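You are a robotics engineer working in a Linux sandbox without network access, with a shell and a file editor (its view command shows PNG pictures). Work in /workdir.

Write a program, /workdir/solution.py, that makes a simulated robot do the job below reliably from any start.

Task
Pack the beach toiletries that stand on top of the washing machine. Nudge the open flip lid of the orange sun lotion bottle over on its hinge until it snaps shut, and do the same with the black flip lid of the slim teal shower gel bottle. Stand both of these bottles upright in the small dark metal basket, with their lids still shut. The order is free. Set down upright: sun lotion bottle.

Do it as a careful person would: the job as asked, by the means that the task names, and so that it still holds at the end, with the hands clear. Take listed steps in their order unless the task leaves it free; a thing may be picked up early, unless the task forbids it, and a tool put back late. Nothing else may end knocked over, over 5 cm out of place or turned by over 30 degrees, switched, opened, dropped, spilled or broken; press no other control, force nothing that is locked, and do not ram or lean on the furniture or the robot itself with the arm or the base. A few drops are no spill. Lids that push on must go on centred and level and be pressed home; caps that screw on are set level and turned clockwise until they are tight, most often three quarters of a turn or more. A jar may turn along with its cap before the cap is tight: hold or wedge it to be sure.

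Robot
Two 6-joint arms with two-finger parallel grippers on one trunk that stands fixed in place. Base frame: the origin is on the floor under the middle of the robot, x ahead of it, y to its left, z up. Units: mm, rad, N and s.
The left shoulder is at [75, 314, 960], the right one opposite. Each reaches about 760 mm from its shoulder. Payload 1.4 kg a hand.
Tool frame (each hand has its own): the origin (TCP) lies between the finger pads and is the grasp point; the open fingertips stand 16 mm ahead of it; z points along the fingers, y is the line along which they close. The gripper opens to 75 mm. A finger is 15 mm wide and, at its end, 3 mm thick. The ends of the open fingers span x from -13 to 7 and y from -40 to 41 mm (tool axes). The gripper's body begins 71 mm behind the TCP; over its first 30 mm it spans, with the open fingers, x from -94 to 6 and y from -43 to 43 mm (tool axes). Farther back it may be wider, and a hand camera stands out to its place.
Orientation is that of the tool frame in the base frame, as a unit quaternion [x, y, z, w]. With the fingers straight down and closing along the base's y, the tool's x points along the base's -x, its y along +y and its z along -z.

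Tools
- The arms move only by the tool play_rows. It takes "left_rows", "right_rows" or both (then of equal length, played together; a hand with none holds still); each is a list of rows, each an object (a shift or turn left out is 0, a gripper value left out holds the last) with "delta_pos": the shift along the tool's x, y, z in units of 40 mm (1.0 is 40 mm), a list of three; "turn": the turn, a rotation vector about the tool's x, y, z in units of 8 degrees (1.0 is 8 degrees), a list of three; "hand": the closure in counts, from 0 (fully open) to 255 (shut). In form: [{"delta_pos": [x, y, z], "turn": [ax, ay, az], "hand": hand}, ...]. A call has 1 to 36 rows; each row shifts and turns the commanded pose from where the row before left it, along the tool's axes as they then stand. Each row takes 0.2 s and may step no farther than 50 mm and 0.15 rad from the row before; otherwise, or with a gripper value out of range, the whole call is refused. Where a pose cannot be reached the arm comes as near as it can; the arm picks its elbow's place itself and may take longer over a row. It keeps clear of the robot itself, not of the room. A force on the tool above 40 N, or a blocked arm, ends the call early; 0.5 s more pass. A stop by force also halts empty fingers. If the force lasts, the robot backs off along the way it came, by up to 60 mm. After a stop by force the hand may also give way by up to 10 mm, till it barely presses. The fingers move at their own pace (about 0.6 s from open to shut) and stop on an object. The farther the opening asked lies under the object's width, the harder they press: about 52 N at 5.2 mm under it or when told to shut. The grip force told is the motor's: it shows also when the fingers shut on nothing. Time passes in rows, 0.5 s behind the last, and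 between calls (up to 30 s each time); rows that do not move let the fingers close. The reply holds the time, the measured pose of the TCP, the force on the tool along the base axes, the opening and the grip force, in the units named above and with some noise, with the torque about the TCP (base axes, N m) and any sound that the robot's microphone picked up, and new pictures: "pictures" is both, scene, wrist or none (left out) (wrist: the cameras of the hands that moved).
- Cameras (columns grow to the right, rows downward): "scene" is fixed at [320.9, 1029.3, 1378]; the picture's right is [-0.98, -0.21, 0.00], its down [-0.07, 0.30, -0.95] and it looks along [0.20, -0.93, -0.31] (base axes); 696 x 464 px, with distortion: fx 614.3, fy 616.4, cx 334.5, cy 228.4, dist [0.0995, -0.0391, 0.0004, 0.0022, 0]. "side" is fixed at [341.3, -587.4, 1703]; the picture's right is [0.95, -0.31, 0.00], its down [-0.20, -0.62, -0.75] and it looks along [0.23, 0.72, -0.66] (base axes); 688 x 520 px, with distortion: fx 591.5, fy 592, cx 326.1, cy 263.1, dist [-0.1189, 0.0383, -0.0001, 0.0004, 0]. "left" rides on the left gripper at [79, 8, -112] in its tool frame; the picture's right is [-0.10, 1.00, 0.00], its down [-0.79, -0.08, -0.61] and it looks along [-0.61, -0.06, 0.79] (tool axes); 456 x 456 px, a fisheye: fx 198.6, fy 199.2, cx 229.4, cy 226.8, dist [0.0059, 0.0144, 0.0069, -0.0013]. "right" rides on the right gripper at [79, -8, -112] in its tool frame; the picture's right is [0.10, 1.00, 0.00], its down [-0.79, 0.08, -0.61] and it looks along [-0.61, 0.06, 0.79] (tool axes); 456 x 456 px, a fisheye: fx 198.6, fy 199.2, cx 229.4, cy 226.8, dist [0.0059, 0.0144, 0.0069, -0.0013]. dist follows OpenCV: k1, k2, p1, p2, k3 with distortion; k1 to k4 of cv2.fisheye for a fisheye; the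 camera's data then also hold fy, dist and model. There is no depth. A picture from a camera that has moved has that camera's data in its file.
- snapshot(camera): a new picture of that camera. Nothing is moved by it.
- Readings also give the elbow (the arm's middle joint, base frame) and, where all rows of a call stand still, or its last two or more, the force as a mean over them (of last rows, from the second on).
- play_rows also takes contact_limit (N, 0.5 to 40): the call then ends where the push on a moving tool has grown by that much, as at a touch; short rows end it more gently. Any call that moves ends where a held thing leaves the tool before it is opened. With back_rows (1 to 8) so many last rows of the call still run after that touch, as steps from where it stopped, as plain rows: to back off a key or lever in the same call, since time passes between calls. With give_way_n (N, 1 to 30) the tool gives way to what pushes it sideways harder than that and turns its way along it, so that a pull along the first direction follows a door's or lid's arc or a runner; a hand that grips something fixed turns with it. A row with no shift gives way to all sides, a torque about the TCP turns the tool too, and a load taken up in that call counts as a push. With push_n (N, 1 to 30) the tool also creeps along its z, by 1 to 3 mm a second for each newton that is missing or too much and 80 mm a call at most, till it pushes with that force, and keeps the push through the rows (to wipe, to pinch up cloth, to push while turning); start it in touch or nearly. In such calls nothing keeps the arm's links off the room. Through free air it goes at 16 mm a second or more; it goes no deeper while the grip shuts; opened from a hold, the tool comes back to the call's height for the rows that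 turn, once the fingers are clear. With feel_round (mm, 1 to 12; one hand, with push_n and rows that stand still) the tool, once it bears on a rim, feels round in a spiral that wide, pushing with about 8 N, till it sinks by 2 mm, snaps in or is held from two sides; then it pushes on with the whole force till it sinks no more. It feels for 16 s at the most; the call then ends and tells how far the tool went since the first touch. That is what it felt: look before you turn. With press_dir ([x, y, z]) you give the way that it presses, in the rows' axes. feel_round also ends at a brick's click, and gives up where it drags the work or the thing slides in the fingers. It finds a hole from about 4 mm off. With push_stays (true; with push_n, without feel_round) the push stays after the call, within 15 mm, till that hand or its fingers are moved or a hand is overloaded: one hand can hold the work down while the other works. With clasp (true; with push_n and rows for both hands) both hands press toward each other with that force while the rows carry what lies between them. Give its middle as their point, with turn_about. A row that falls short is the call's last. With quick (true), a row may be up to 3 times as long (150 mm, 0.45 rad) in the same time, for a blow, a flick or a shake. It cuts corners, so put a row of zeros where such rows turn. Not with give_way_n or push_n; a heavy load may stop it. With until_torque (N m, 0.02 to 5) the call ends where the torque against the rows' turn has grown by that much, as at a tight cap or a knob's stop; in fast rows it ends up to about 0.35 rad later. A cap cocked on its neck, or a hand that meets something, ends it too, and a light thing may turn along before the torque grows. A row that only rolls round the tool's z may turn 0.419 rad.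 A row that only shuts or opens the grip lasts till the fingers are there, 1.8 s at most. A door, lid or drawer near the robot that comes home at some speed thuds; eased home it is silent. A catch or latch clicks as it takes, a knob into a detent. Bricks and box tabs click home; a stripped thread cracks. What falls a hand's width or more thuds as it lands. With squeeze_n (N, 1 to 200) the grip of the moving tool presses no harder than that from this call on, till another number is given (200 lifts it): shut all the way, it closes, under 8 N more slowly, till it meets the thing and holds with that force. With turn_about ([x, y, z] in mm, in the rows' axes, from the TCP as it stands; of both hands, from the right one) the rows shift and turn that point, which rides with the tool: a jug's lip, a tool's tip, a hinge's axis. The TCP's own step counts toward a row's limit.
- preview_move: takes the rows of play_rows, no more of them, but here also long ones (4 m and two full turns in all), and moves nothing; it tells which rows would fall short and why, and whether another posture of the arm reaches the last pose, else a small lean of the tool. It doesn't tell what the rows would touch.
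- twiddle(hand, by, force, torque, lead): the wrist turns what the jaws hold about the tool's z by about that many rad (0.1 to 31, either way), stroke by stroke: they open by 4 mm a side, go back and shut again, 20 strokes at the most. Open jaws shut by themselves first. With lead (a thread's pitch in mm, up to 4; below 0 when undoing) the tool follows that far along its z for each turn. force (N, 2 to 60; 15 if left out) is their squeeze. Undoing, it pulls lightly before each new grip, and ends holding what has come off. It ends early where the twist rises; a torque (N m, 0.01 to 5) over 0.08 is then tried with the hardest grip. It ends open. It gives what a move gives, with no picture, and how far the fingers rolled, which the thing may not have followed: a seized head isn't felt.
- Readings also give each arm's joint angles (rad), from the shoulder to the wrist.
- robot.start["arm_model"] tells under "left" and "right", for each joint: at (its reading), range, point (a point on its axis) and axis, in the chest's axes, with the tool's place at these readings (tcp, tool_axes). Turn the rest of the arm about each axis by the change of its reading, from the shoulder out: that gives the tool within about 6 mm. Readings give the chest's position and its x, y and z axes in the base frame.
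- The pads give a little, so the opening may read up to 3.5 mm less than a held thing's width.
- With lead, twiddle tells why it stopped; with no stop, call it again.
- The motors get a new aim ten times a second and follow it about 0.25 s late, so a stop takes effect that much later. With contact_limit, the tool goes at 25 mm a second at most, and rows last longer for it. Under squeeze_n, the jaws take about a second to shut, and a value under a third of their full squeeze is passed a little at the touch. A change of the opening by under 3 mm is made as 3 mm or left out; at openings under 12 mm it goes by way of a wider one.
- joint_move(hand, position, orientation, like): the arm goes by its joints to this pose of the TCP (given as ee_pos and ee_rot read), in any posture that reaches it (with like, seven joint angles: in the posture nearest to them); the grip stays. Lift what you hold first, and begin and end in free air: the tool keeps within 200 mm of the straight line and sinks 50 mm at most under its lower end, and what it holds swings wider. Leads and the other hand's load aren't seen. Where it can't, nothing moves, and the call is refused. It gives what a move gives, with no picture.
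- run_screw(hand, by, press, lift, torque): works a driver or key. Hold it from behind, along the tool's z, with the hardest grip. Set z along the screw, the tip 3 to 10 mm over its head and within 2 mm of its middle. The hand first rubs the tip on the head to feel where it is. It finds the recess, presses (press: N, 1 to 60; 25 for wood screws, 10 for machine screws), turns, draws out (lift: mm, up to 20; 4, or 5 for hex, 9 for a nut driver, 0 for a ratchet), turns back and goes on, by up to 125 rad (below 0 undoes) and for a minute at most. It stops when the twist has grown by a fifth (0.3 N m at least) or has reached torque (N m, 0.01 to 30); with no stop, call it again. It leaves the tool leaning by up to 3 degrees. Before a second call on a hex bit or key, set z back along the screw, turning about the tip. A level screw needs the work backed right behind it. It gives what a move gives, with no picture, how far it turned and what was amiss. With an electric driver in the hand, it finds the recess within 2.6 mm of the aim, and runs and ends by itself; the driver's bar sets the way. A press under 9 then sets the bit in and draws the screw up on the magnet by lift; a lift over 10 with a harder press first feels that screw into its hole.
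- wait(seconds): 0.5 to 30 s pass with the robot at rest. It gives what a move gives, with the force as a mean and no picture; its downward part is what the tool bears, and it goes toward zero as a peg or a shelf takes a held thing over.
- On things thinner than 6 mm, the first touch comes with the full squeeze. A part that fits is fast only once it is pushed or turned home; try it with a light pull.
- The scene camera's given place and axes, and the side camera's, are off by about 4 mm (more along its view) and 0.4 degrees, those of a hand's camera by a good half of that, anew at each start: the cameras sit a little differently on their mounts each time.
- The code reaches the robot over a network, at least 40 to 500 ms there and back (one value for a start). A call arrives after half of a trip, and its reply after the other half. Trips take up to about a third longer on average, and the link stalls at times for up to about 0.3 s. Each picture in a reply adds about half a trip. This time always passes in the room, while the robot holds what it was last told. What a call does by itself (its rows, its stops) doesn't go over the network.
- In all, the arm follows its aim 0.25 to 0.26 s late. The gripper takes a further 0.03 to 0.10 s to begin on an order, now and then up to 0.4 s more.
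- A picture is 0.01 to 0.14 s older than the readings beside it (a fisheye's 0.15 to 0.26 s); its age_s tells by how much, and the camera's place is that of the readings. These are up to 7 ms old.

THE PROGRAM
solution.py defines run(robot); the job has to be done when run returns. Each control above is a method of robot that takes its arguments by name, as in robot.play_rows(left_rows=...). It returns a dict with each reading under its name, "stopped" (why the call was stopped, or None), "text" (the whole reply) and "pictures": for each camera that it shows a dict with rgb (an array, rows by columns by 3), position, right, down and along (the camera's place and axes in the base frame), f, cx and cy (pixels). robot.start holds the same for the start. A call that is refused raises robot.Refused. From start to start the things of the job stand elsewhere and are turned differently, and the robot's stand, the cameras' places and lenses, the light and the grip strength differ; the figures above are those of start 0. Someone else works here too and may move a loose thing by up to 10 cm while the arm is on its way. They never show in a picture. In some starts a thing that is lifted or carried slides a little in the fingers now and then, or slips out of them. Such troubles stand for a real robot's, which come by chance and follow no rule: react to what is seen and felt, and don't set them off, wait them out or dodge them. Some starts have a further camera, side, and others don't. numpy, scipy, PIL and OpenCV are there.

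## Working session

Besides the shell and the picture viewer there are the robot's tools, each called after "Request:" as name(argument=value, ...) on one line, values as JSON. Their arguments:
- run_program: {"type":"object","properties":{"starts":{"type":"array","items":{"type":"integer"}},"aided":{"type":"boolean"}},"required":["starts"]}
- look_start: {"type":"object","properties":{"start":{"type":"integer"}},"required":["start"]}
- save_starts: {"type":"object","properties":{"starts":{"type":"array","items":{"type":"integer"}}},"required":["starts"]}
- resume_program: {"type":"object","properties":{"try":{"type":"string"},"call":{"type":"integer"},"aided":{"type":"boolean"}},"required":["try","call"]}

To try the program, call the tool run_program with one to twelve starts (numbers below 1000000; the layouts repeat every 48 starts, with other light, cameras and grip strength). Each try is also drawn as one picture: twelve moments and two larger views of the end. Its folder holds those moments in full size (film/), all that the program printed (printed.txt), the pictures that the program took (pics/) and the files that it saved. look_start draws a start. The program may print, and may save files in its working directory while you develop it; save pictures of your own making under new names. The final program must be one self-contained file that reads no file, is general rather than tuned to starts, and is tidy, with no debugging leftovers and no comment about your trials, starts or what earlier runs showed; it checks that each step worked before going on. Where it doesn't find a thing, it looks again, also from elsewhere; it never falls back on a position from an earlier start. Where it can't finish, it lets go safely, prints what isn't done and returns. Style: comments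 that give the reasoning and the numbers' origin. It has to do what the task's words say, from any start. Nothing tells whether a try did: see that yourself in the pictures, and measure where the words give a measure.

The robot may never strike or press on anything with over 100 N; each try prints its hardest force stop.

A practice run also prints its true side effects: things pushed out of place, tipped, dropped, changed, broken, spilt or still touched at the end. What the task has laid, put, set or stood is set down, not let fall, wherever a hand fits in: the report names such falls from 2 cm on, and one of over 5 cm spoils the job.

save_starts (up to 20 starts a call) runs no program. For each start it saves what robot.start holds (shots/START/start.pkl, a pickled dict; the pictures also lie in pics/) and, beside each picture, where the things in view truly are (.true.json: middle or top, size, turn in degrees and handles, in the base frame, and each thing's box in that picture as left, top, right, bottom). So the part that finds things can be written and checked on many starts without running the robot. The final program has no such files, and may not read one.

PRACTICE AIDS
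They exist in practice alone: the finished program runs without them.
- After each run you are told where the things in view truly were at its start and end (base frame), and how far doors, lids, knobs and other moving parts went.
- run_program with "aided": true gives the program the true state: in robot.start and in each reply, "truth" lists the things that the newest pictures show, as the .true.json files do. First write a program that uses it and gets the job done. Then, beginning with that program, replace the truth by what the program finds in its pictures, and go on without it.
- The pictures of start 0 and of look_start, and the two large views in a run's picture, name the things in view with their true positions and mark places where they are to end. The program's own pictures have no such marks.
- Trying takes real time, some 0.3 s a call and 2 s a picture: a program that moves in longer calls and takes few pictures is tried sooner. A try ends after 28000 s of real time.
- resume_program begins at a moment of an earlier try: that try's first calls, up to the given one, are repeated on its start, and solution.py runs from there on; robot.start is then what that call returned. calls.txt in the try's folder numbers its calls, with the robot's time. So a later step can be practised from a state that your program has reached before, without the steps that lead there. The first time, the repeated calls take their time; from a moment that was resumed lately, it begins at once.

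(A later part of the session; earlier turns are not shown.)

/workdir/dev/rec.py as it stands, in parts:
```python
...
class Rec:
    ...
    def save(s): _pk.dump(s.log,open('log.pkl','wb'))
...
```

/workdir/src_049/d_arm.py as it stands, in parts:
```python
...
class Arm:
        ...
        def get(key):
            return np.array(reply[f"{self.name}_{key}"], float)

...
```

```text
truly, at the end (base frame, mm): orange sun lotion bottle flip lid middle [636.0, 146.0, 1010.0], turned to -0.0 degrees (shut 0.0, open 150.0); teal shower gel bottle flip lid middle [552.0, 84.0, 1030.0], turned to -0.0 degrees (shut 0.0, open 150.0); sun lotion bottle middle [637.0, 147.0, 930.0], turned -43.0 degrees; top basket top [587.0, 99.0, 854.0], turned 112.0 degrees; shower gel bottle middle [552.0, 84.0, 940.0], turned -21.0 degrees; wire basket middle [587.0, 99.0, 902.0], turned 112.0 degrees; laundry liquid bottle cap middle [780.0, 250.0, 1043.0], turned -90.0 degrees; washing machine start button middle [494.0, -175.0, 760.0], slid to -0.0 (shut 0.0, open 2.0); washing machine soap drawer middle [577.0, 266.0, 770.0], slid to 0.0 (shut 0.0, open 200.0); tumble dryer water tank middle [548.0, -362.0, 768.0], slid to 0.0 (shut 0.0, open 200.0); washing machine program dial middle [486.0, 85.0, 776.0], turned to 0.0 degrees (shut 0.0, open 315.0); fabric conditioner bottle cap middle [780.0, 110.0, 1043.0], turned -90.0 degrees; washing machine power button middle [494.0, -70.0, 760.0], slid to -0.0 (shut 0.0, open 2.0); laundry liquid bottle middle [780.0, 250.0, 950.0], turned -90.0 degrees
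truly, parts that move: orange sun lotion bottle flip lid turns from 0 (shut) to 150 (open) degrees: 80 at the start, -0 to 80 on the way, -0 at the end; teal shower gel bottle flip lid turns from 0 (shut) to 150 (open) degrees: 80 at the start, -0 to 81 on the way, -0 at the end; washing machine start button slides from 0 (shut) to 2 (open) mm: -0 at the start, -0 to -0 on the way, -0 at the end; tumble dryer water tank slides from 0 (shut) to 200 (open) mm: 0 at the start, 0 to 0 on the way, 0 at the end; washing machine power button slides from 0 (shut) to 2 (open) mm: -0 at the start, -0 to -0 on the way, -0 at the end; tumble dryer program dial turns from 0 (shut) to 315 (open) degrees: 0 at the start, 0 to 0 on the way, 0 at the end; washing machine soap drawer slides from 0 (shut) to 200 (open) mm: 0 at the start, 0 to 0 on the way, 0 at the end; washing machine program dial turns from 0 (shut) to 315 (open) degrees: 0 at the start, 0 to 0 on the way, 0 at the end
Done: both bottles stand shut in the basket.

start 144: the program ran to its end; ended at 472 s after 352 calls; force stops 0; side effects: none; picture: runs/050_start144/film.png
truly, at the start (base frame, mm): orange sun lotion bottle flip lid middle [593.0, 368.0, 1016.0], turned to 80.0 degrees (shut 0.0, open 150.0); teal shower gel bottle flip lid middle [674.0, -169.0, 1036.0], turned to 80.0 degrees (shut 0.0, open 150.0); sun lotion bottle middle [593.0, 353.0, 926.0], turned 2.0 degrees; top basket top [673.0, 124.0, 854.0], turned -166.0 degrees; shower gel bottle middle [667.0, -182.0, 936.0], turned -28.0 degrees; washing machine start button middle [544.0, -175.0, 760.0], slid to -0.0 (shut 0.0, open 2.0); tumble dryer water tank middle [598.0, -362.0, 768.0], slid to 0.0 (shut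 0.0, open 200.0); tumble dryer program dial middle [516.0, -545.0, 776.0], turned to 0.0 degrees (shut 0.0, open 315.0); washing machine power button middle [544.0, -70.0, 760.0], slid to -0.0 (shut 0.0, open 2.0); washing machine program dial middle [536.0, 85.0, 776.0], turned to 0.0 degrees (shut 0.0, open 315.0); tumble dryer power button middle [524.0, -700.0, 760.0], slid to -0.0 (shut 0.0, open 2.0)
truly, at the end (base frame, mm): orange sun lotion bottle flip lid middle [665.0, 176.0, 1010.0], turned to -0.0 degrees (shut 0.0, open 150.0); teal shower gel bottle flip lid middle [668.0, 76.0, 1030.0], turned to -0.0 degrees (shut 0.0, open 150.0); sun lotion bottle middle [665.0, 177.0, 930.0], turned -3.0 degrees; top basket top [673.0, 124.0, 854.0], turned -166.0 degrees; shower gel bottle middle [668.0, 76.0, 940.0], turned 34.0 degrees; wire basket middle [673.0, 124.0, 902.0], turned -166.0 degrees; washing machine program dial middle [536.0, 85.0, 776.0], turned to 0.0 degrees (shut 0.0, open 315.0); washing machine start button middle [544.0, -175.0, 760.0], slid to -0.0 (shut 0.0, open 2.0); washing machine soap drawer middle [627.0, 266.0, 770.0], slid to 0.0 (shut 0.0, open 200.0); tumble dryer water tank middle [598.0, -362.0, 768.0], slid to 0.0 (shut 0.0, open 200.0); laundry liquid bottle cap middle [830.0, 250.0, 1043.0], turned -90.0 degrees
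truly, parts that move: orange sun lotion bottle flip lid turns from 0 (shut) to 150 (open) degrees: 80 at the start, -0 to 80 on the way, -0 at the end; teal shower gel bottle flip lid turns from 0 (shut) to 150 (open) degrees: 80 at the start, -0 to 80 on the way, -0 at the end; washing machine start button slides from 0 (shut) to 2 (open) mm: -0 at the start, -0 to -0 on the way, -0 at the end; tumble dryer water tank slides from 0 (shut) to 200 (open) mm: 0 at the start, 0 to 0 on the way, 0 at the end; tumble dryer program dial turns from 0 (shut) to 315 (open) degrees: 0 at the start, 0 to 0 on the way, 0 at the end; washing machine power button slides from 0 (shut) to 2 (open) mm: -0 at the start, -0 to -0 on the way, -0 at the end; washing machine program dial turns from 0 (shut) to 315 (open) degrees: 0 at the start, 0 to 0 on the way, 0 at the end; tumble dryer power button slides from 0 (shut) to 2 (open) mm: -0 at the start, -0 to -0 on the way, -0 at the end
Done: both bottles stand shut in the basket.

start 145: the program ran to its end; ended at 397 s after 339 calls; force stops 0; side effects: none; picture: runs/050_start145/film.png
truly, at the start (base frame, mm): orange sun lotion bottle flip lid middle [507.0, 200.0, 1016.0], turned to 80.0 degrees (shut 0.0, open 150.0); teal shower gel bottle flip lid middle [627.0, -284.0, 1036.0], turned to 80.0 degrees (shut 0.0, open 150.0); sun lotion bottle middle [521.0, 198.0, 926.0], turned 82.0 degrees; top basket top [603.0, -1.0, 854.0], turned 171.0 degrees; shower gel bottle middle [613.0, -286.0, 936.0], turned -81.0 degrees; washing machine start button middle [494.0, -275.0, 760.0], slid to -0.0 (shut 0.0, open 2.0); washing machine power button middle [494.0, -170.0, 760.0], slid to -0.0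 (shut 0.0, open 2.0); tumble dryer water tank middle [548.0, -462.0, 768.0], slid to 0.0 (shut 0.0, open 200.0); washing machine soap drawer middle [577.0, 166.0, 770.0], slid to 0.0 (shut 0.0, open 200.0); washing machine program dial middle [486.0, -15.0, 776.0], turned to 0.0 degrees (shut 0.0, open 315.0); wire basket middle [603.0, -1.0, 902.0], turned 171.0 degrees; tumble dryer program dial middle [466.0, -645.0, 776.0], turned to 0.0 degrees (shut 0.0, open 315.0); laundry liquid bottle middle [780.0, 150.0, 950.0], turned -90.0 degrees; laundry liquid bottle cap middle [780.0, 150.0, 1043.0], turned -90.0 degrees
truly, at the end (base frame, mm): orange sun lotion bottle flip lid middle [600.0, 55.0, 1010.0], turned to -0.0 degrees (shut 0.0, open 150.0); teal shower gel bottle flip lid middle [621.0, -44.0, 1030.0], turned to -0.0 degrees (shut 0.0, open 150.0); sun lotion bottle middle [600.0, 54.0, 930.0], turned 161.0 degrees; top basket top [603.0, -1.0, 854.0], turned 171.0 degrees; shower gel bottle middle [621.0, -43.0, 940.0], turned 24.0 degrees; washing machine start button middle [494.0, -275.0, 760.0], slid to -0.0 (shut 0.0, open 2.0); washing machine power button middle [494.0, -170.0, 760.0], slid to -0.0 (shut 0.0, open 2.0); laundry liquid bottle cap middle [780.0, 150.0, 1043.0], turned -90.0 degrees; washing machine soap drawer middle [577.0, 166.0, 770.0], slid to 0.0 (shut 0.0, open 200.0); wire basket middle [603.0, -1.0, 902.0], turned 171.0 degrees; tumble dryer water tank middle [548.0, -462.0, 768.0], slid to 0.0 (shut 0.0, open 200.0); washing machine program dial middle [486.0, -15.0, 776.0], turned to 0.0 degrees (shut 0.0, open 315.0); laundry liquid bottle middle [780.0, 150.0, 950.0], turned -90.0 degrees
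truly, parts that move: orange sun lotion bottle flip lid turns from 0 (shut) to 150 (open) degrees: 80 at the start, -0 to 80 on the way, -0 at the end; teal shower gel bottle flip lid turns from 0 (shut) to 150 (open) degrees: 80 at the start, -0 to 80 on the way, -0 at the end; washing machine start button slides from 0 (shut) to 2 (open) mm: -0 at the start, -0 to -0 on the way, -0 at the end; washing machine power button slides from 0 (shut) to 2 (open) mm: -0 at the start, -0 to -0 on the way, -0 at the end; tumble dryer water tank slides from 0 (shut) to 200 (open) mm: 0 at the start, 0 to 0 on the way, 0 at the end; washing machine soap drawer slides from 0 (shut) to 200 (open) mm: 0 at the start, 0 to 0 on the way, 0 at the end; washing machine program dial turns from 0 (shut) to 315 (open) degrees: 0 at the start, 0 to 0 on the way, 0 at the end; tumble dryer program dial turns from 0 (shut) to 315 (open) degrees: 0 at the start, 0 to 0 on the way, 0 at the end
Done: both bottles stand shut in the basket.

start 146: the program ran to its end; ended at 361 s after 330 calls; force stops 0; side effects: none; picture: runs/050_start146/film.png
truly, at the start (base frame, mm): orange sun lotion bottle flip lid middle [684.0, 334.0, 1016.0], turned to 80.0 degrees (shut 0.0, open 150.0); teal shower gel bottle flip lid middle [571.0, -141.0, 1036.0], turned to 80.0 degrees (shut 0.0, open 150.0); sun lotion bottle middle [682.0, 348.0, 926.0], turned -174.0 degrees; top basket top [592.0, 96.0, 854.0], turned -143.0 degrees; shower gel bottle middle [584.0, -135.0, 936.0], turned 113.0 degrees; tumble dryer water tank middle [548.0, -362.0, 768.0], slid to 0.0 (shut 0.0, open 200.0); washing machine start button middle [494.0, -175.0, 760.0], slid to -0.0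 (shut 0.0, open 2.0); washing machine soap drawer middle [577.0, 266.0, 770.0], slid to 0.0 (shut 0.0, open 200.0); washing machine program dial middle [486.0, 85.0, 776.0], turned to 0.0 degrees (shut 0.0, open 315.0); tumble dryer program dial middle [466.0, -545.0, 776.0], turned to 0.0 degrees (shut 0.0, open 315.0); washing machine power button middle [494.0, -70.0, 760.0], slid to -0.0 (shut 0.0, open 2.0); wire basket middle [592.0, 96.0, 902.0], turned -143.0 degrees; laundry liquid bottle middle [780.0, 250.0, 950.0], turned -90.0 degrees; t-shirt middle [767.0, -504.0, 880.0], its own corners [[713.0, -349.0, 858.0], [829.0, -342.0, 855.0], [685.0, -449.0, 856.0], [851.0, -446.0, 861.0]], 26% lying open; laundry liquid bottle cap middle [780.0, 250.0, 1043.0], turned -90.0 degrees; tumble dryer power button middle [474.0, -700.0, 760.0], slid to -0.0 (shut 0.0, open 2.0)
truly, at the end (base frame, mm): orange sun lotion bottle flip lid middle [581.0, 155.0, 1010.0], turned to -0.0 degrees (shut 0.0, open 150.0); teal shower gel bottle flip lid middle [623.0, 72.0, 1030.0], turned to -0.0 degrees (shut 0.0, open 150.0); sun lotion bottle middle [581.0, 155.0, 930.0], turned -141.0 degrees; top basket top [592.0, 96.0, 854.0], turned -143.0 degrees; shower gel bottle middle [623.0, 72.0, 940.0], turned -142.0 degrees; wire basket middle [592.0, 96.0, 902.0], turned -143.0 degrees; washing machine start button middle [494.0, -175.0, 760.0], slid to -0.0 (shut 0.0, open 2.0); laundry liquid bottle cap middle [780.0, 250.0, 1043.0], turned -90.0 degrees; tumble dryer water tank middle [548.0, -362.0, 768.0], slid to 0.0 (shut 0.0, open 200.0); washing machine soap drawer middle [577.0, 266.0, 770.0], slid to 0.0 (shut 0.0, open 200.0); washing machine program dial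 middle [486.0, 85.0, 776.0], turned to 0.0 degrees (shut 0.0, open 315.0); fabric conditioner bottle cap middle [780.0, 110.0, 1043.0], turned -90.0 degrees; washing machine power button middle [494.0, -70.0, 760.0], slid to -0.0 (shut 0.0, open 2.0); laundry liquid bottle middle [780.0, 250.0, 950.0], turned -90.0 degrees
truly, parts that move: orange sun lotion bottle flip lid turns from 0 (shut) to 150 (open) degrees: 80 at the start, -0 to 80 on the way, -0 at the end; teal shower gel bottle flip lid turns from 0 (shut) to 150 (open) degrees: 80 at the start, -0 to 80 on the way, -0 at the end; tumble dryer water tank slides from 0 (shut) to 200 (open) mm: 0 at the start, 0 to 0 on the way, 0 at the end; washing machine start button slides from 0 (shut) to 2 (open) mm: -0 at the start, -0 to -0 on the way, -0 at the end; washing machine soap drawer slides from 0 (shut) to 200 (open) mm: 0 at the start, 0 to 0 on the way, 0 at the end; washing machine program dial turns from 0 (shut) to 315 (open) degrees: 0 at the start, 0 to 0 on the way, 0 at the end; tumble dryer program dial turns from 0 (shut) to 315 (open) degrees: 0 at the start, 0 to 0 on the way, 0 at the end; washing machine power button slides from 0 (shut) to 2 (open) mm: -0 at the start, -0 to -0 on the way, -0 at the end
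Done: both bottles stand shut in the basket.

start 148: the program ran to its end; ended at 477 s after 392 calls; force stops 0; side effects: none; picture: runs/050_start148/film.png
truly, at the start (base frame, mm): orange sun lotion bottle flip lid middle [597.0, 161.0, 1016.0], turned to 80.0 degrees (shut 0.0, open 150.0); teal shower gel bottle flip lid middle [664.0, -152.0, 1036.0], turned to 80.0 degrees (shut 0.0, open 150.0); sun lotion bottle middle [599.0, 175.0, 926.0], turned 173.0 degrees; top basket top [596.0, 35.0, 854.0], turned -100.0 degrees; shower gel bottle middle [650.0, -156.0, 936.0], turned -72.0 degrees; washing machine start button middle [494.0, -225.0, 760.0], slid to -0.0 (shut 0.0, open 2.0); tumble dryer water tank middle [548.0, -412.0, 768.0], slid to 0.0 (shut 0.0, open 200.0); washing machine soap drawer middle [577.0, 216.0, 770.0], slid to 0.0 (shut 0.0, open 200.0); washing machine power button middle [494.0, -120.0, 760.0], slid to -0.0 (shut 0.0, open 2.0); washing machine program dial middle [486.0, 35.0, 776.0], turned to 0.0 degrees (shut 0.0, open 315.0); tumble dryer program dial middle [466.0, -595.0, 776.0], turned to 0.0 degrees (shut 0.0, open 315.0); wire basket middle [596.0, 35.0, 902.0], turned -100.0 degrees; laundry liquid bottle middle [780.0, 200.0, 950.0], turned -90.0 degrees; laundry liquid bottle cap middle [780.0, 200.0, 1043.0], turned -90.0 degrees; t-shirt middle [767.0, -554.0, 880.0], its own corners [[713.0, -399.0, 858.0], [829.0, -392.0, 855.0], [685.0, -499.0, 856.0], [851.0, -496.0, 861.0]], 26% lying open
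truly, at the end (base frame, mm): orange sun lotion bottle flip lid middle [634.0, 65.0, 1010.0], turned to -0.0 degrees (shut 0.0, open 150.0); teal shower gel bottle flip lid middle [613.0, 7.0, 1030.0], turned to -0.0 degrees (shut 0.0, open 150.0); sun lotion bottle middle [634.0, 65.0, 930.0], turned 149.0 degrees; top basket top [596.0, 35.0, 854.0], turned -101.0 degrees; shower gel bottle middle [613.0, 7.0, 940.0], turned 40.0 degrees; washing machine start button middle [494.0, -225.0, 760.0], slid to -0.0 (shut 0.0, open 2.0); laundry liquid bottle cap middle [780.0, 200.0, 1043.0], turned -90.0 degrees; wire basket middle [596.0, 34.0, 902.0], turned -101.0 degrees; washing machine soap drawer middle [577.0, 216.0, 770.0], slid to 0.0 (shut 0.0, open 200.0); washing machine power button middle [494.0, -120.0, 760.0], slid to -0.0 (shut 0.0, open 2.0); tumble dryer water tank middle [548.0, -412.0, 768.0], slid to 0.0 (shut 0.0, open 200.0); washing machine program dial middle [486.0, 35.0, 776.0], turned to 0.0 degrees (shut 0.0, open 315.0); laundry liquid bottle middle [780.0, 200.0, 950.0], turned -90.0 degrees; fabric conditioner bottle cap middle [780.0, 60.0, 1043.0], turned -90.0 degrees
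truly, parts that move: orange sun lotion bottle flip lid turns from 0 (shut) to 150 (open) degrees: 80 at the start, -0 to 80 on the way, -0 at the end; teal shower gel bottle flip lid turns from 0 (shut) to 150 (open) degrees: 80 at the start, -0 to 80 on the way, -0 at the end; washing machine start button slides from 0 (shut) to 2 (open) mm: -0 at the start, -0 to -0 on the way, -0 at the end; tumble dryer water tank slides from 0 (shut) to 200 (open) mm: 0 at the start, 0 to 0 on the way, 0 at the end; washing machine soap drawer slides from 0 (shut) to 200 (open) mm: 0 at the start, 0 to 0 on the way, 0 at the end; washing machine power button slides from 0 (shut) to 2 (open) mm: -0 at the start, -0 to -0 on the way, -0 at the end; washing machine program dial turns from 0 (shut) to 315 (open) degrees: 0 at the start, 0 to 0 on the way, 0 at the end; tumble dryer program dial turns from 0 (shut) to 315 (open) degrees: 0 at the start, 0 to 0 on the way, 0 at the end
Setback: the right arm was stopped in row 2 (right hand): the held thing left the tool.
Done: both bottles stand shut in the basket.

start 149: the program ran to its end; ended at 380 s after 315 calls; force stops 0; side effects: none; picture: runs/050_start149/film.png
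truly, at the start (base frame, mm): orange sun lotion bottle flip lid middle [671.0, 281.0, 1016.0], turned to 80.0 degrees (shut 0.0, open 150.0); teal shower gel bottle flip lid middle [531.0, -179.0, 1036.0], turned to 80.0 degrees (shut 0.0, open 150.0); sun lotion bottle middle [657.0, 276.0, 926.0], turned -69.0 degrees; top basket top [606.0, 47.0, 854.0], turned -165.0 degrees; shower gel bottle middle [538.0, -166.0, 936.0], turned 150.0 degrees; washing machine start button middle [494.0, -225.0, 760.0], slid to -0.0 (shut 0.0, open 2.0); tumble dryer water tank middle [548.0, -412.0, 768.0], slid to 0.0 (shut 0.0, open 200.0); washing machine soap drawer middle [577.0, 216.0, 770.0], slid to 0.0 (shut 0.0, open 200.0); washing machine power button middle [494.0, -120.0, 760.0], slid to -0.0 (shut 0.0, open 2.0); washing machine program dial middle [486.0, 35.0, 776.0], turned to 0.0 degrees (shut 0.0, open 315.0); tumble dryer program dial middle [466.0, -595.0, 776.0], turned to 0.0 degrees (shut 0.0, open 315.0); wire basket middle [606.0, 47.0, 902.0], turned -165.0 degrees; laundry liquid bottle middle [780.0, 200.0, 950.0], turned -90.0 degrees; laundry liquid bottle cap middle [780.0, 200.0, 1043.0], turned -90.0 degrees; t-shirt middle [767.0, -554.0, 880.0], its own corners [[713.0, -399.0, 858.0], [829.0, -392.0, 855.0], [685.0, -499.0, 856.0], [851.0, -496.0, 861.0]], 26% lying open
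truly, at the end (base frame, mm): orange sun lotion bottle flip lid middle [627.0, 110.0, 1010.0], turned to -0.0 degrees (shut 0.0, open 150.0); teal shower gel bottle flip lid middle [633.0, 3.0, 1030.0], turned to -0.0 degrees (shut 0.0, open 150.0); sun lotion bottle middle [627.0, 110.0, 930.0], turned -2.0 degrees; top basket top [606.0, 47.0, 854.0], turned -165.0 degrees; shower gel bottle middle [633.0, 3.0, 940.0], turned -149.0 degrees; washing machine start button middle [494.0, -225.0, 760.0], slid to -0.0 (shut 0.0, open 2.0); laundry liquid bottle cap middle [780.0, 200.0, 1043.0], turned -90.0 degrees; wire basket middle [606.0, 47.0, 902.0], turned -165.0 degrees; washing machine power button middle [494.0, -120.0, 760.0], slid to -0.0 (shut 0.0, open 2.0); washing machine soap drawer middle [577.0, 216.0, 770.0], slid to 0.0 (shut 0.0, open 200.0); tumble dryer water tank middle [548.0, -412.0, 768.0], slid to 0.0 (shut 0.0, open 200.0); washing machine program dial middle [486.0, 35.0, 776.0], turned to 0.0 degrees (shut 0.0, open 315.0); laundry liquid bottle middle [780.0, 200.0, 950.0], turned -90.0 degrees; fabric conditioner bottle cap middle [780.0, 60.0, 1043.0], turned -90.0 degrees
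truly, parts that move: orange sun lotion bottle flip lid turns from 0 (shut) to 150 (open) degrees: 80 at the start, -0 to 80 on the way, -0 at the end; teal shower gel bottle flip lid turns from 0 (shut) to 150 (open) degrees: 80 at the start, -0 to 80 on the way, -0 at the end; washing machine start button slides from 0 (shut) to 2 (open) mm: -0 at the start, -0 to -0 on the way, -0 at the end; tumble dryer water tank slides from 0 (shut) to 200 (open) mm: 0 at the start, 0 to 0 on the way, 0 at the end; washing machine soap drawer slides from 0 (shut) to 200 (open) mm: 0 at the start, 0 to 0 on the way, 0 at the end; washing machine power button slides from 0 (shut) to 2 (open) mm: -0 at the start, -0 to -0 on the way, -0 at the end; washing machine program dial turns from 0 (shut) to 315 (open) degrees: 0 at the start, 0 to 0 on the way, 0 at the end; tumble dryer program dial turns from 0 (shut) to 315 (open) degrees: 0 at the start, 0 to 0 on the way, 0 at the end
Done: both bottles stand shut in the basket.

start 150: the program ran to its end; ended at 340 s after 334 calls; force stops 0; side effects: none; picture: runs/050_start150/film.png
truly, at the start (base frame, mm): orange sun lotion bottle flip lid middle [680.0, 243.0, 1016.0], turned to 80.0 degrees (shut 0.0, open 150.0); teal shower gel bottle flip lid middle [685.0, -201.0, 1036.0], turned to 80.0 degrees (shut 0.0, open 150.0); sun lotion bottle middle [668.0, 235.0, 926.0], turned -55.0 degrees; top basket top [590.0, 47.0, 854.0], turned 73.0 degrees; shower gel bottle middle [693.0, -189.0, 936.0], turned 147.0 degrees; washing machine start button middle [494.0, -175.0, 760.0], slid to -0.0 (shut 0.0, open 2.0); tumble dryer water tank middle [548.0, -362.0, 768.0], slid to 0.0 (shut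 0.0, open 200.0); washing machine soap drawer middle [577.0, 266.0, 770.0], slid to 0.0 (shut 0.0, open 200.0); washing machine program dial middle [486.0, 85.0, 776.0], turned to 0.0 degrees (shut 0.0, open 315.0); washing machine power button middle [494.0, -70.0, 760.0], slid to -0.0 (shut 0.0, open 2.0); tumble dryer program dial middle [466.0, -545.0, 776.0], turned to 0.0 degrees (shut 0.0, open 315.0); wire basket middle [590.0, 47.0, 902.0], turned 73.0 degrees; laundry liquid bottle middle [780.0, 250.0, 950.0], turned -90.0 degrees; laundry liquid bottle cap middle [780.0, 250.0, 1043.0], turned -90.0 degrees; t-shirt middle [767.0, -504.0, 880.0], its own corners [[713.0, -349.0, 858.0], [829.0, -342.0, 855.0], [685.0, -449.0, 856.0], [851.0, -446.0, 861.0]], 26% lying open; tumble dryer power button middle [474.0, -700.0, 760.0], slid to -0.0 (shut 0.0, open 2.0)
truly, at the end (base frame, mm): orange sun lotion bottle flip lid middle [570.0, 74.0, 1010.0], turned to -0.0 degrees (shut 0.0, open 150.0); teal shower gel bottle flip lid middle [639.0, 7.0, 1030.0], turned to -0.0 degrees (shut 0.0, open 150.0); sun lotion bottle middle [570.0, 74.0, 930.0], turned -25.0 degrees; top basket top [590.0, 47.0, 854.0], turned 73.0 degrees; shower gel bottle middle [640.0, 7.0, 940.0], turned -130.0 degrees; wire basket middle [590.0, 47.0, 902.0], turned 73.0 degrees; laundry liquid bottle cap middle [780.0, 250.0, 1043.0], turned -90.0 degrees; washing machine soap drawer middle [577.0, 266.0, 770.0], slid to 0.0 (shut 0.0, open 200.0); washing machine program dial middle [486.0, 85.0, 776.0], turned to 0.0 degrees (shut 0.0, open 315.0); washing machine start button middle [494.0, -175.0, 760.0], slid to -0.0 (shut 0.0, open 2.0); fabric conditioner bottle cap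 middle [780.0, 110.0, 1043.0], turned -90.0 degrees; tumble dryer water tank middle [548.0, -362.0, 768.0], slid to 0.0 (shut 0.0, open 200.0); laundry liquid bottle middle [780.0, 250.0, 950.0], turned -90.0 degrees; washing machine power button middle [494.0, -70.0, 760.0], slid to -0.0 (shut 0.0, open 2.0); fabric conditioner bottle middle [780.0, 110.0, 950.0], turned -90.0 degrees
truly, parts that move: orange sun lotion bottle flip lid turns from 0 (shut) to 150 (open) degrees: 80 at the start, -0 to 80 on the way, -0 at the end; teal shower gel bottle flip lid turns from 0 (shut) to 150 (open) degrees: 80 at the start, -0 to 80 on the way, -0 at the end; washing machine start button slides from 0 (shut) to 2 (open) mm: -0 at the start, -0 to -0 on the way, -0 at the end; tumble dryer water tank slides from 0 (shut) to 200 (open) mm: 0 at the start, 0 to 0 on the way, 0 at the end; washing machine soap drawer slides from 0 (shut) to 200 (open) mm: 0 at the start, 0 to 0 on the way, 0 at the end; washing machine program dial turns from 0 (shut) to 315 (open) degrees: 0 at the start, 0 to 0 on the way, 0 at the end; washing machine power button slides from 0 (shut) to 2 (open) mm: -0 at the start, -0 to -0 on the way, -0 at the end; tumble dryer program dial turns from 0 (shut) to 315 (open) degrees: 0 at the start, 0 to 0 on the way, 0 at the end
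Done: both bottles stand shut in the basket.

start 151: the program ran to its end; ended at 367 s after 311 calls; force stops 0; side effects: none; picture: runs/050_start151/film.png
truly, at the start (base frame, mm): orange sun lotion bottle flip lid middle [614.0, 160.0, 1016.0], turned to 80.0 degrees (shut 0.0, open 150.0); teal shower gel bottle flip lid middle [620.0, -268.0, 1036.0], turned to 80.0 degrees (shut 0.0, open 150.0); sun lotion bottle middle [609.0, 174.0, 926.0], turned -161.0 degrees; top basket top [649.0, -31.0, 854.0], turned 32.0 degrees; shower gel bottle middle [622.0, -254.0, 936.0], turned 173.0 degrees; washing machine start button middle [544.0, -275.0, 760.0], slid to -0.0 (shut 0.0, open 2.0); washing machine power button middle [544.0, -170.0, 760.0], slid to -0.0 (shut 0.0, open 2.0); tumble dryer water tank middle [598.0, -462.0, 768.0], slid to 0.0 (shut 0.0, open 200.0); washing machine soap drawer middle [627.0, 166.0, 770.0], slid to 0.0 (shut 0.0, open 200.0); washing machine program dial middle [536.0, -15.0, 776.0], turned to 0.0 degrees (shut 0.0, open 315.0); wire basket middle [649.0, -31.0, 902.0], turned 32.0 degrees; tumble dryer program dial middle [516.0, -645.0, 776.0], turned to 0.0 degrees (shut 0.0, open 315.0)
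truly, at the end (base frame, mm): orange sun lotion bottle flip lid middle [643.0, -1.0, 1010.0], turned to -0.0 degrees (shut 0.0, open 150.0); teal shower gel bottle flip lid middle [667.0, -89.0, 1030.0], turned to -0.0 degrees (shut 0.0, open 150.0); sun lotion bottle middle [643.0, -1.0, 930.0], turned 153.0 degrees; top basket top [649.0, -31.0, 854.0], turned 32.0 degrees; shower gel bottle middle [667.0, -90.0, 940.0], turned -146.0 degrees; washing machine start button middle [544.0, -275.0, 760.0], slid to -0.0 (shut 0.0, open 2.0); washing machine power button middle [544.0, -170.0, 760.0], slid to -0.0 (shut 0.0, open 2.0); washing machine soap drawer middle [627.0, 166.0, 770.0], slid to 0.0 (shut 0.0, open 200.0); wire basket middle [649.0, -31.0, 902.0], turned 32.0 degrees
truly, parts that move: orange sun lotion bottle flip lid turns from 0 (shut) to 150 (open) degrees: 80 at the start, -0 to 80 on the way, -0 at the end; teal shower gel bottle flip lid turns from 0 (shut) to 150 (open) degrees: 80 at the start, -0 to 80 on the way, -0 at the end; washing machine start button slides from 0 (shut) to 2 (open) mm: -0 at the start, -0 to -0 on the way, -0 at the end; washing machine power button slides from 0 (shut) to 2 (open) mm: -0 at the start, -0 to -0 on the way, -0 at the end; tumble dryer water tank slides from 0 (shut) to 200 (open) mm: 0 at the start, 0 to 0 on the way, 0 at the end; washing machine soap drawer slides from 0 (shut) to 200 (open) mm: 0 at the start, 0 to 0 on the way, 0 at the end; washing machine program dial turns from 0 (shut) to 315 (open) degrees: 0 at the start, 0 to 0 on the way, 0 at the end; tumble dryer program dial turns from 0 (shut) to 315 (open) degrees: 0 at the start, 0 to 0 on the way, 0 at the end
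Done: both bottles stand shut in the basket.

start 152: the program ran to its end; ended at 396 s after 329 calls; force stops 0; side effects: none; picture: runs/050_start152/film.png
truly, at the start (base frame, mm): orange sun lotion bottle flip lid middle [669.0, 246.0, 1016.0], turned to 80.0 degrees (shut 0.0, open 150.0); teal shower gel bottle flip lid middle [713.0, -167.0, 1036.0], turned to 80.0 degrees (shut 0.0, open 150.0); sun lotion bottle middle [674.0, 232.0, 926.0], turned 21.0 degrees; top basket top [590.0, 16.0, 854.0], turned 97.0 degrees; shower gel bottle middle [700.0, -161.0, 936.0], turned -116.0 degrees; washing machine start button middle [494.0, -275.0, 760.0], slid to -0.0 (shut 0.0, open 2.0); washing machine power button middle [494.0, -170.0, 760.0], slid to -0.0 (shut 0.0, open 2.0); tumble dryer water tank middle [548.0, -462.0, 768.0], slid to 0.0 (shut 0.0, open 200.0); washing machine soap drawer middle [577.0, 166.0, 770.0], slid to 0.0 (shut 0.0, open 200.0); washing machine program dial middle [486.0, -15.0, 776.0], turned to 0.0 degrees (shut 0.0, open 315.0); wire basket middle [590.0, 16.0, 902.0], turned 97.0 degrees; tumble dryer program dial middle [466.0, -645.0, 776.0], turned to 0.0 degrees (shut 0.0, open 315.0); laundry liquid bottle middle [780.0, 150.0, 950.0], turned -90.0 degrees; laundry liquid bottle cap middle [780.0, 150.0, 1043.0], turned -90.0 degrees
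truly, at the end (base frame, mm): orange sun lotion bottle flip lid middle [566.0, 49.0, 1010.0], turned to -0.0 degrees (shut 0.0, open 150.0); teal shower gel bottle flip lid middle [563.0, -24.0, 1030.0], turned to -0.0 degrees (shut 0.0, open 150.0); sun lotion bottle middle [566.0, 50.0, 930.0], turned -7.0 degrees; shower gel bottle middle [563.0, -24.0, 940.0], turned -161.0 degrees; washing machine start button middle [494.0, -275.0, 760.0], slid to -0.0 (shut 0.0, open 2.0); washing machine power button middle [494.0, -170.0, 760.0], slid to -0.0 (shut 0.0, open 2.0); laundry liquid bottle cap middle [780.0, 150.0, 1043.0], turned -90.0 degrees; wire basket middle [590.0, 16.0, 902.0], turned 97.0 degrees; washing machine program dial middle [486.0, -15.0, 776.0], turned to 0.0 degrees (shut 0.0, open 315.0); tumble dryer water tank middle [548.0, -462.0, 768.0], slid to 0.0 (shut 0.0, open 200.0); washing machine soap drawer middle [577.0, 166.0, 770.0], slid to 0.0 (shut 0.0, open 200.0)
truly, parts that move: orange sun lotion bottle flip lid turns from 0 (shut) to 150 (open) degrees: 80 at the start, -0 to 80 on the way, -0 at the end; teal shower gel bottle flip lid turns from 0 (shut) to 150 (open) degrees: 80 at the start, -0 to 80 on the way, -0 at the end; washing machine start button slides from 0 (shut) to 2 (open) mm: -0 at the start, -0 to -0 on the way, -0 at the end; washing machine power button slides from 0 (shut) to 2 (open) mm: -0 at the start, -0 to -0 on the way, -0 at the end; tumble dryer water tank slides from 0 (shut) to 200 (open) mm: 0 at the start, 0 to 0 on the way, 0 at the end; washing machine soap drawer slides from 0 (shut) to 200 (open) mm: 0 at the start, 0 to 0 on the way, 0 at the end; washing machine program dial turns from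 0 (shut) to 315 (open) degrees: 0 at the start, 0 to 0 on the way, 0 at the end; tumble dryer program dial turns from 0 (shut) to 315 (open) degrees: 0 at the start, 0 to 0 on the way, 0 at the end
Setback: the left arm was stopped in row 20 (left hand): the arm was blocked.
Done: both bottles stand shut in the basket.
```

```bash
cd /workdir; cp solution.py final_050.py; for s in 176 148 152; do echo == $s; ls runs/050_start$s; ls runs/050_start$s/pics | wc -l; grep -n -i "stop" runs/050_start$s/calls.txt | cut -c1-250; done; sed -n 1,12p runs/050_start152/calls.txt | cut -c1-200
```

```text
== 176
calls.txt
film
film.png
pics
printed.txt
solution.py
166
== 148
calls.txt
film
film.png
pics
printed.txt
solution.py
166
== 152
calls.txt
film
film.png
pics
printed.txt
solution.py
144
1 1.7 s play_rows
2 3.4 s play_rows
3 6.8 s play_rows
4 10.1 s play_rows
5 11.4 s wait
6 11.6 s snapshot
7 13.0 s wait
8 13.2 s snapshot
9 13.6 s snapshot
10 13.9 s snapshot
11 16.5 s play_rows
12 17.9 s play_rows
```

View /workdir/runs/050_start176/film.png

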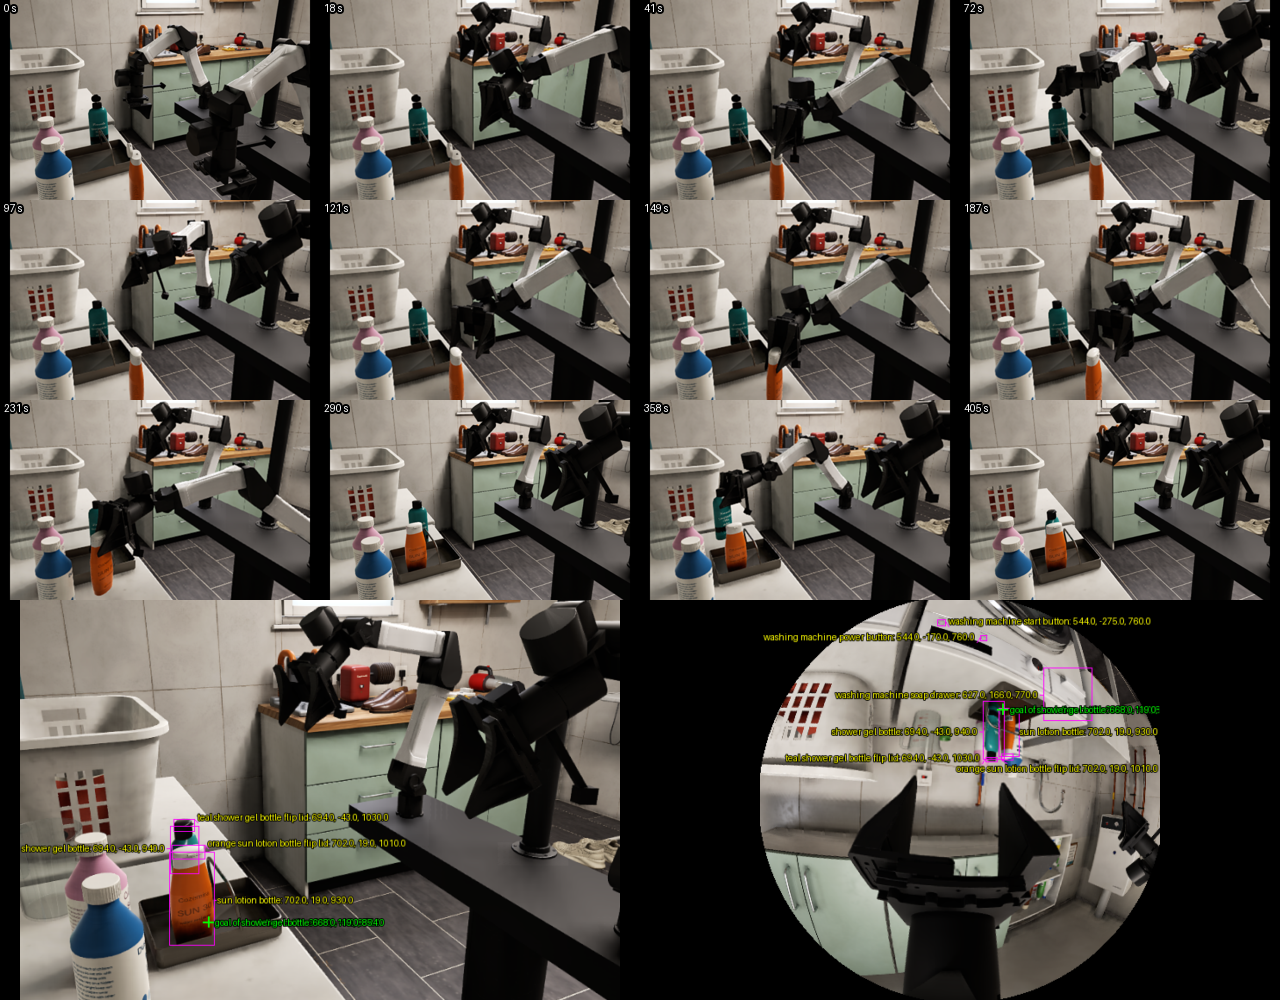

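View /workdir/runs/050_start152/film.png

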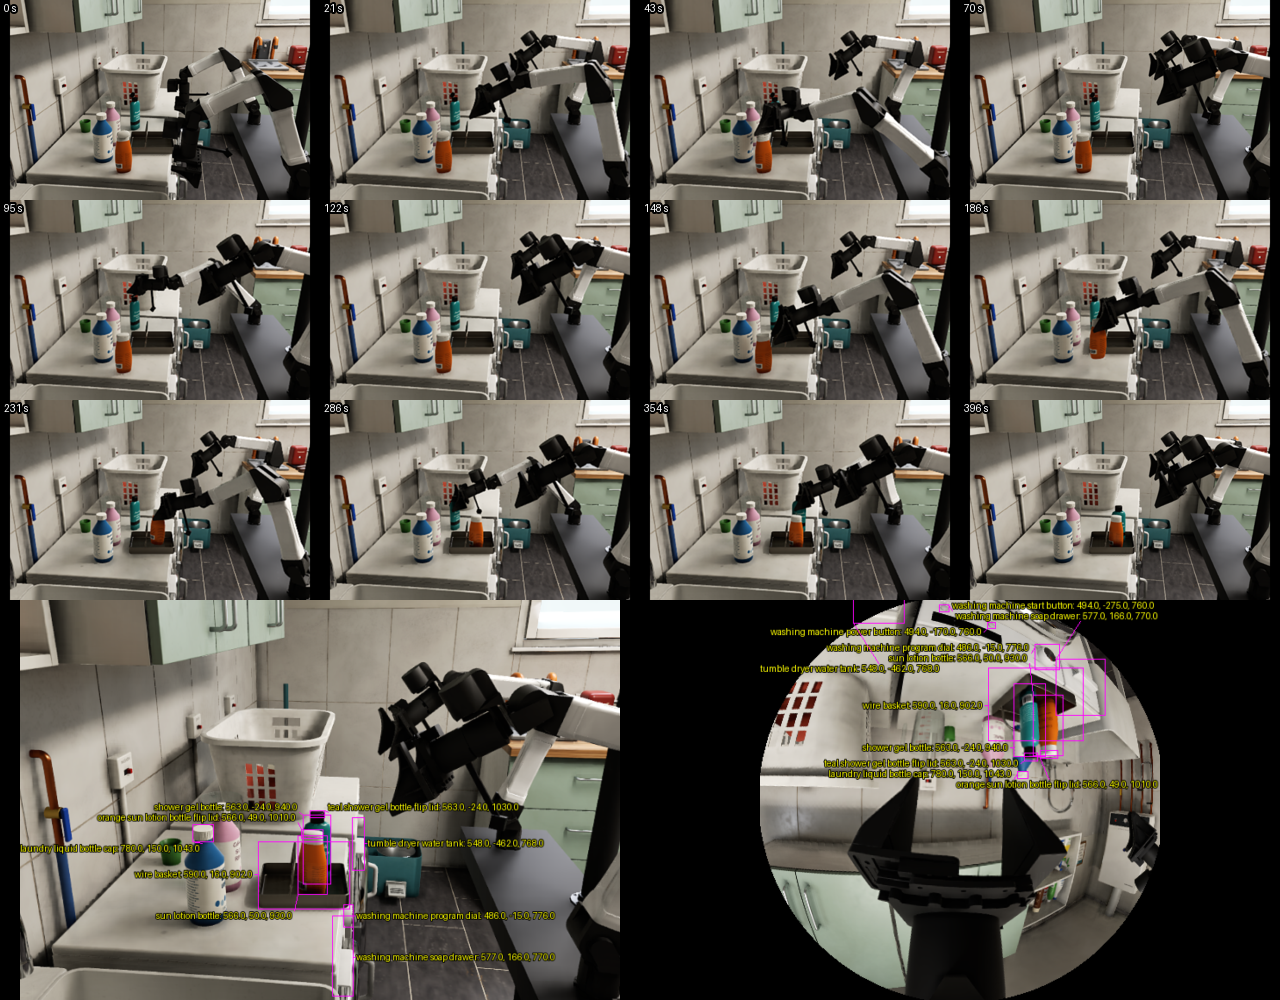

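```bash
cd /workdir; ls runs/050_start176/pics | grep png | tr '\n' ' '; echo; awk '$2>215 && $2<295' runs/050_start176/calls.txt | tr '\n' ';' | sed 's/ s play_rows/ P/g; s/ s snapshot/ S/g; s/ s wait/ W/g'; echo; echo; cat runs/050_start152/calls.txt | tr '\n' ';' | sed 's/ s play_rows/ P/g; s/ s snapshot/ S/g; s/ s wait/ W/g' | cut -c1-3500; cat runs/050_start176/pics/040*.json | head -c 900
```

```text
000_left.png 000_right.png 000_scene.png 000_side.png 007_left.png 010_right.png 011_scene.png 012_side.png 017_left.png 022_left.png 050_left.png 052_right.png 053_scene.png 054_side.png 059_right.png 063_right.png 097_left.png 099_right.png 100_scene.png 101_side.png 103_right.png 107_left.png 112_left.png 116_left.png 126_left.png 128_right.png 131_left.png 135_left.png 144_left.png 156_left.png 165_left.png 167_right.png 168_scene.png 169_side.png 171_right.png 174_left.png 179_left.png 183_left.png 197_left.png 204_right.png 207_left.png 216_left.png 221_left.png 229_left.png 236_left.png 238_right.png 245_left.png 247_right.png 252_left.png 254_right.png 260_left.png 262_right.png 267_left.png 269_right.png 272_left.png 274_right.png 297_left.png 306_left.png 308_right.png 309_scene.png 310_side.png 312_left.png 315_right.png 319_right.png 327_right.png 337_right.png 345_left.png 348_right.png 359_right.png 365_right.png 373_right.png 375_left.png 386_right.png 388_left.png 393_right.png 395_left.png 400_right.png 402_left.png 420_right.png 429_left.png 431_right.png 432_scene.png 433_side.png 
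195 215.3 P;196 216.2 P;197 217.2 P;198 218.2 P;199 219.2 P;200 220.2 W;201 220.3 S;202 221.4 P;203 222.2 P;204 223.7 P;205 224.8 P;206 225.8 P;207 226.9 W;208 226.9 S;209 228.2 W;210 228.2 S;211 229.5 P;212 230.5 P;213 231.5 P;214 232.5 P;215 233.5 W;216 233.6 S;217 234.8 W;218 234.9 S;219 236.2 P;220 237.4 P;221 238.3 P;222 239.4 W;223 239.4 S;224 240.7 W;225 240.7 S;226 242.1 P;227 243.2 P;228 244.2 P;229 245.3 W;230 245.3 S;231 246.6 W;232 246.6 S;233 247.7 P;234 248.9 P;235 250.0 P;236 251.1 W;237 251.1 S;238 252.3 W;239 252.4 S;240 253.5 P;241 254.6 W;242 254.7 S;243 255.9 W;244 255.9 S;245 257.0 P;246 258.0 P;247 259.0 P;248 259.9 P;249 261.5 P;250 263.1 P;251 264.5 P;252 265.7 P;253 266.8 P;254 268.0 P;255 269.0 P;256 269.9 P;257 270.9 P;258 271.9 P;259 272.9 P;260 274.4 P;261 275.4 P;262 276.4 P;263 277.3 P;264 278.4 W;265 278.4 S;266 279.6 P;267 280.6 P;268 281.8 P;269 282.9 P;270 284.3 P;271 287.9 P;272 288.9 W;273 289.0 S;274 290.2 W;275 290.2 S;276 290.4 S;277 290.6 S;278 293.0 W;279 293.1 S;

1 1.7 P;2 3.4 P;3 6.8 P;4 10.1 P;5 11.4 W;6 11.6 S;7 13.0 W;8 13.2 S;9 13.6 S;10 13.9 S;11 16.5 P;12 17.9 P;13 20.8 P;14 22.0 W;15 22.3 S;16 25.5 P;17 26.7 P;18 27.6 P;19 28.8 W;20 29.0 S;21 30.6 P;22 31.7 P;23 32.6 P;24 33.6 P;25 34.6 P;26 35.6 P;27 36.7 P;28 37.8 P;29 38.9 P;30 40.1 P;31 41.2 P;32 42.1 P;33 43.3 P;34 44.4 P;35 45.5 P;36 46.5 P;37 47.5 P;38 49.7 P;39 50.6 P;40 52.7 P;41 55.1 P;42 56.6 P;43 58.2 P;44 63.4 P;45 66.4 P;46 67.8 W;47 68.1 S;48 69.5 W;49 69.7 S;50 70.1 S;51 70.5 S;52 73.1 P;53 74.5 P;54 77.3 P;55 78.5 W;56 78.7 S;57 82.0 P;58 83.4 W;59 83.7 S;60 85.3 P;61 86.4 P;62 87.3 P;63 88.3 P;64 89.2 P;65 90.2 P;66 91.3 P;67 92.5 P;68 93.6 P;69 94.7 P;70 95.8 P;71 97.0 P;72 98.1 P;73 99.5 P;74 100.8 P;75 101.7 P;76 102.9 P;77 103.8 P;78 106.0 P;79 106.9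 P;80 109.2 P;81 110.1 P;82 112.3 P;83 114.5 P;84 115.7 P;85 119.6 P;86 122.2 P;87 123.4 W;88 123.6 S;89 125.1 W;90 125.3 S;91 125.7 S;92 126.0 S;93 128.6 W;94 128.8 S;95 131.9 P;96 133.1 W;97 133.3 S;98 135.8 P;99 138.7 P;100 140.0 W;101 140.2 S;102 142.5 P;103 144.5 P;104 145.7 W;105 146.0 S;106 147.3 P;107 148.2 P;108 149.1 P;109 150.1 P;110 151.1 P;111 152.0 P;112 153.7 P;113 155.7 P;114 156.9 W;115 157.1 S;116 158.8 W;117 159.0 S;118 162.2 P;119 163.4 W;120 163.7 S;121 165.0 P;122 166.2 P;123 167.3 P;124 168.2 P;125 169.2 P;126 170.3 P;127 171.5 P;128 172.6 P;129 173.9 W;130 174.1 S;131 175.3 P;132 176.4 P;133 177.6 P;134 178.7 P;135 179.9 W;136 180.2 S;137 181.5 P;138 182.7 P;139 184.3 P;140 185.6 P;141 186.8 W;142 187.1 S;143 188.5 W;144 188.7 S;145 190.1 P;146 191.3 P;147 192.6 P;148 193.9 W;149 194.2 S;150 195.6 W;151 195.8 S;152 197.2 P;153 198.3 P;154 199.7 P;155 200.9 W;156 201.1 S;157 202.6 W;158 202.8 S;159 204.4 P;160 205.8 P;161 206.9 P;162 208.1 W;163 208.3 S;164 209.8 W;165 210.0 S;166 211.6 P;167 213.0 P;168 214.2 W;169 214.4 S;170 215.8 W;171 216.2 S;172 217.5 P;173 218.7 P;174 220.0 P;175 221.2 W;176 221.4 S;177 222.9 W;178 223.1 S;179 224.5 P;180 225.4 P;181 226.4 P;182 227.9 P;183 229.6 P;184 231.4 P;185 232.7 P;186 234.1 P;187 235.2 P;188 236.4 P;189 237.6 P;190 238.9 P;191 240.2 P;192 241.5 P;193 242.8 P;194 244.1 W;195 244.3 S;196 245.9 P;197 247.3 P;198 248.6 P;199 250.0 P;200 251.5 P;201 254.5 P;202 255.7 W;203 255.9 S;204 257.3 W;205 257.6 S;206 258.0 S;207 258.3 S;208 261.0 W;209 261.2 S;210 264.2 P;211 265.4 W;212 265.6 S;213 268.0 P;214 270.5 P;215 271.7 W;216 272.0 S;217 273.9 P;218 275.4 P;219 276.6 W;220 276.8 S;221 278.1 P;222 279.1 P;223 280.0 P;224 280.9 P;225 281.8 P;226 282.8 P;227 284.5 P;228 286.5 P;229 287.7 W;230 288.0 S;231 289.3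 P;232 290.2 P;233 291.1 P;234 292.1 P;235 293.1 P;236 294.0 P;237 295.2 W;238 295.5 S;239 298.2 P;240 299.4 W;241 299.6 S;242 301.0 P;243 302.1 P;244 303.3 P;245 304.4 P;246 305.5 P;247 306.6 P;248 307.8 P;249 309.0 W;250 309.3 S;251 310.6 P;252 311.8 P;253 312.9 P;254 314.1 P;255 315.3 W;256 315.5 S;257 316.9 P;258 318.1 P;259 319.9 P;260 321.2 P;261 322.5 W;262 322.7 S;263 324.1 W;264 324.4 S;265 326.1 P;266 327.4 P;267 328.6 W;268 328.9 S;269 330.4 W;270 330.7 S;271 332.1 P;272 333.3 P;273 334.4 P;274 335.6 W;275 335.9 S;276 337.4 W;277 337.6 S;278 339.0 P;279 340.2 P;280 341.3 P;281 342.6 W;282 342.8 S;283 344.4 W;284 344.6 S;285 346.0 P;286 347.4 P;287 348.5 P;288 349.8 W;289 350.0 S;290 351.4 W;291 351.7 S;292 353.1 P;293 354.3 P;294 355.6 W;295 355.9 S;296 357.3 W;297 357.6 S;298 358.8 P;299 359.7 P;300 360.7 P;301 361.6 P;302 362.6 P;303 363.5 P;304 365.2 P;305 367.1 P;306 368.8 P;307 370.3 P;cat: 'runs/050_start176/pics/040*.json': No such file or directory
```

```bash
cd /workdir; python3 - <<'E'
from PIL import Image
d='runs/050_start176/pics/'
n=['252_left','260_left','267_left','272_left','297_left','306_left']
W=Image.new('RGB',(456*3,456*2))
for i,k in enumerate(n): W.paste(Image.open(d+k+'.png').rotate(180),(456*(i%3),456*(i//3)))
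W.save('dev/m176.png')
E
cat > /workdir/solution.py <<'E'
def run(robot):
    s = robot.start
    for k, v in s.items():
        if k.startswith(("left_", "stopped", "time", "heard")):
            print(k, v)
    r = robot.snapshot(camera="scene")
    robot.snapshot(camera="side")
    robot.snapshot(camera="left")
    for t in r.get("truth", []):
        if "bottle" in t["name"] and "liquid" not in t["name"] and "fabric" not in t["name"] or "basket" in t["name"]:
            print(t["name"], t.get("centre"), t.get("tilt"))
E
```

```text
(no output)
```

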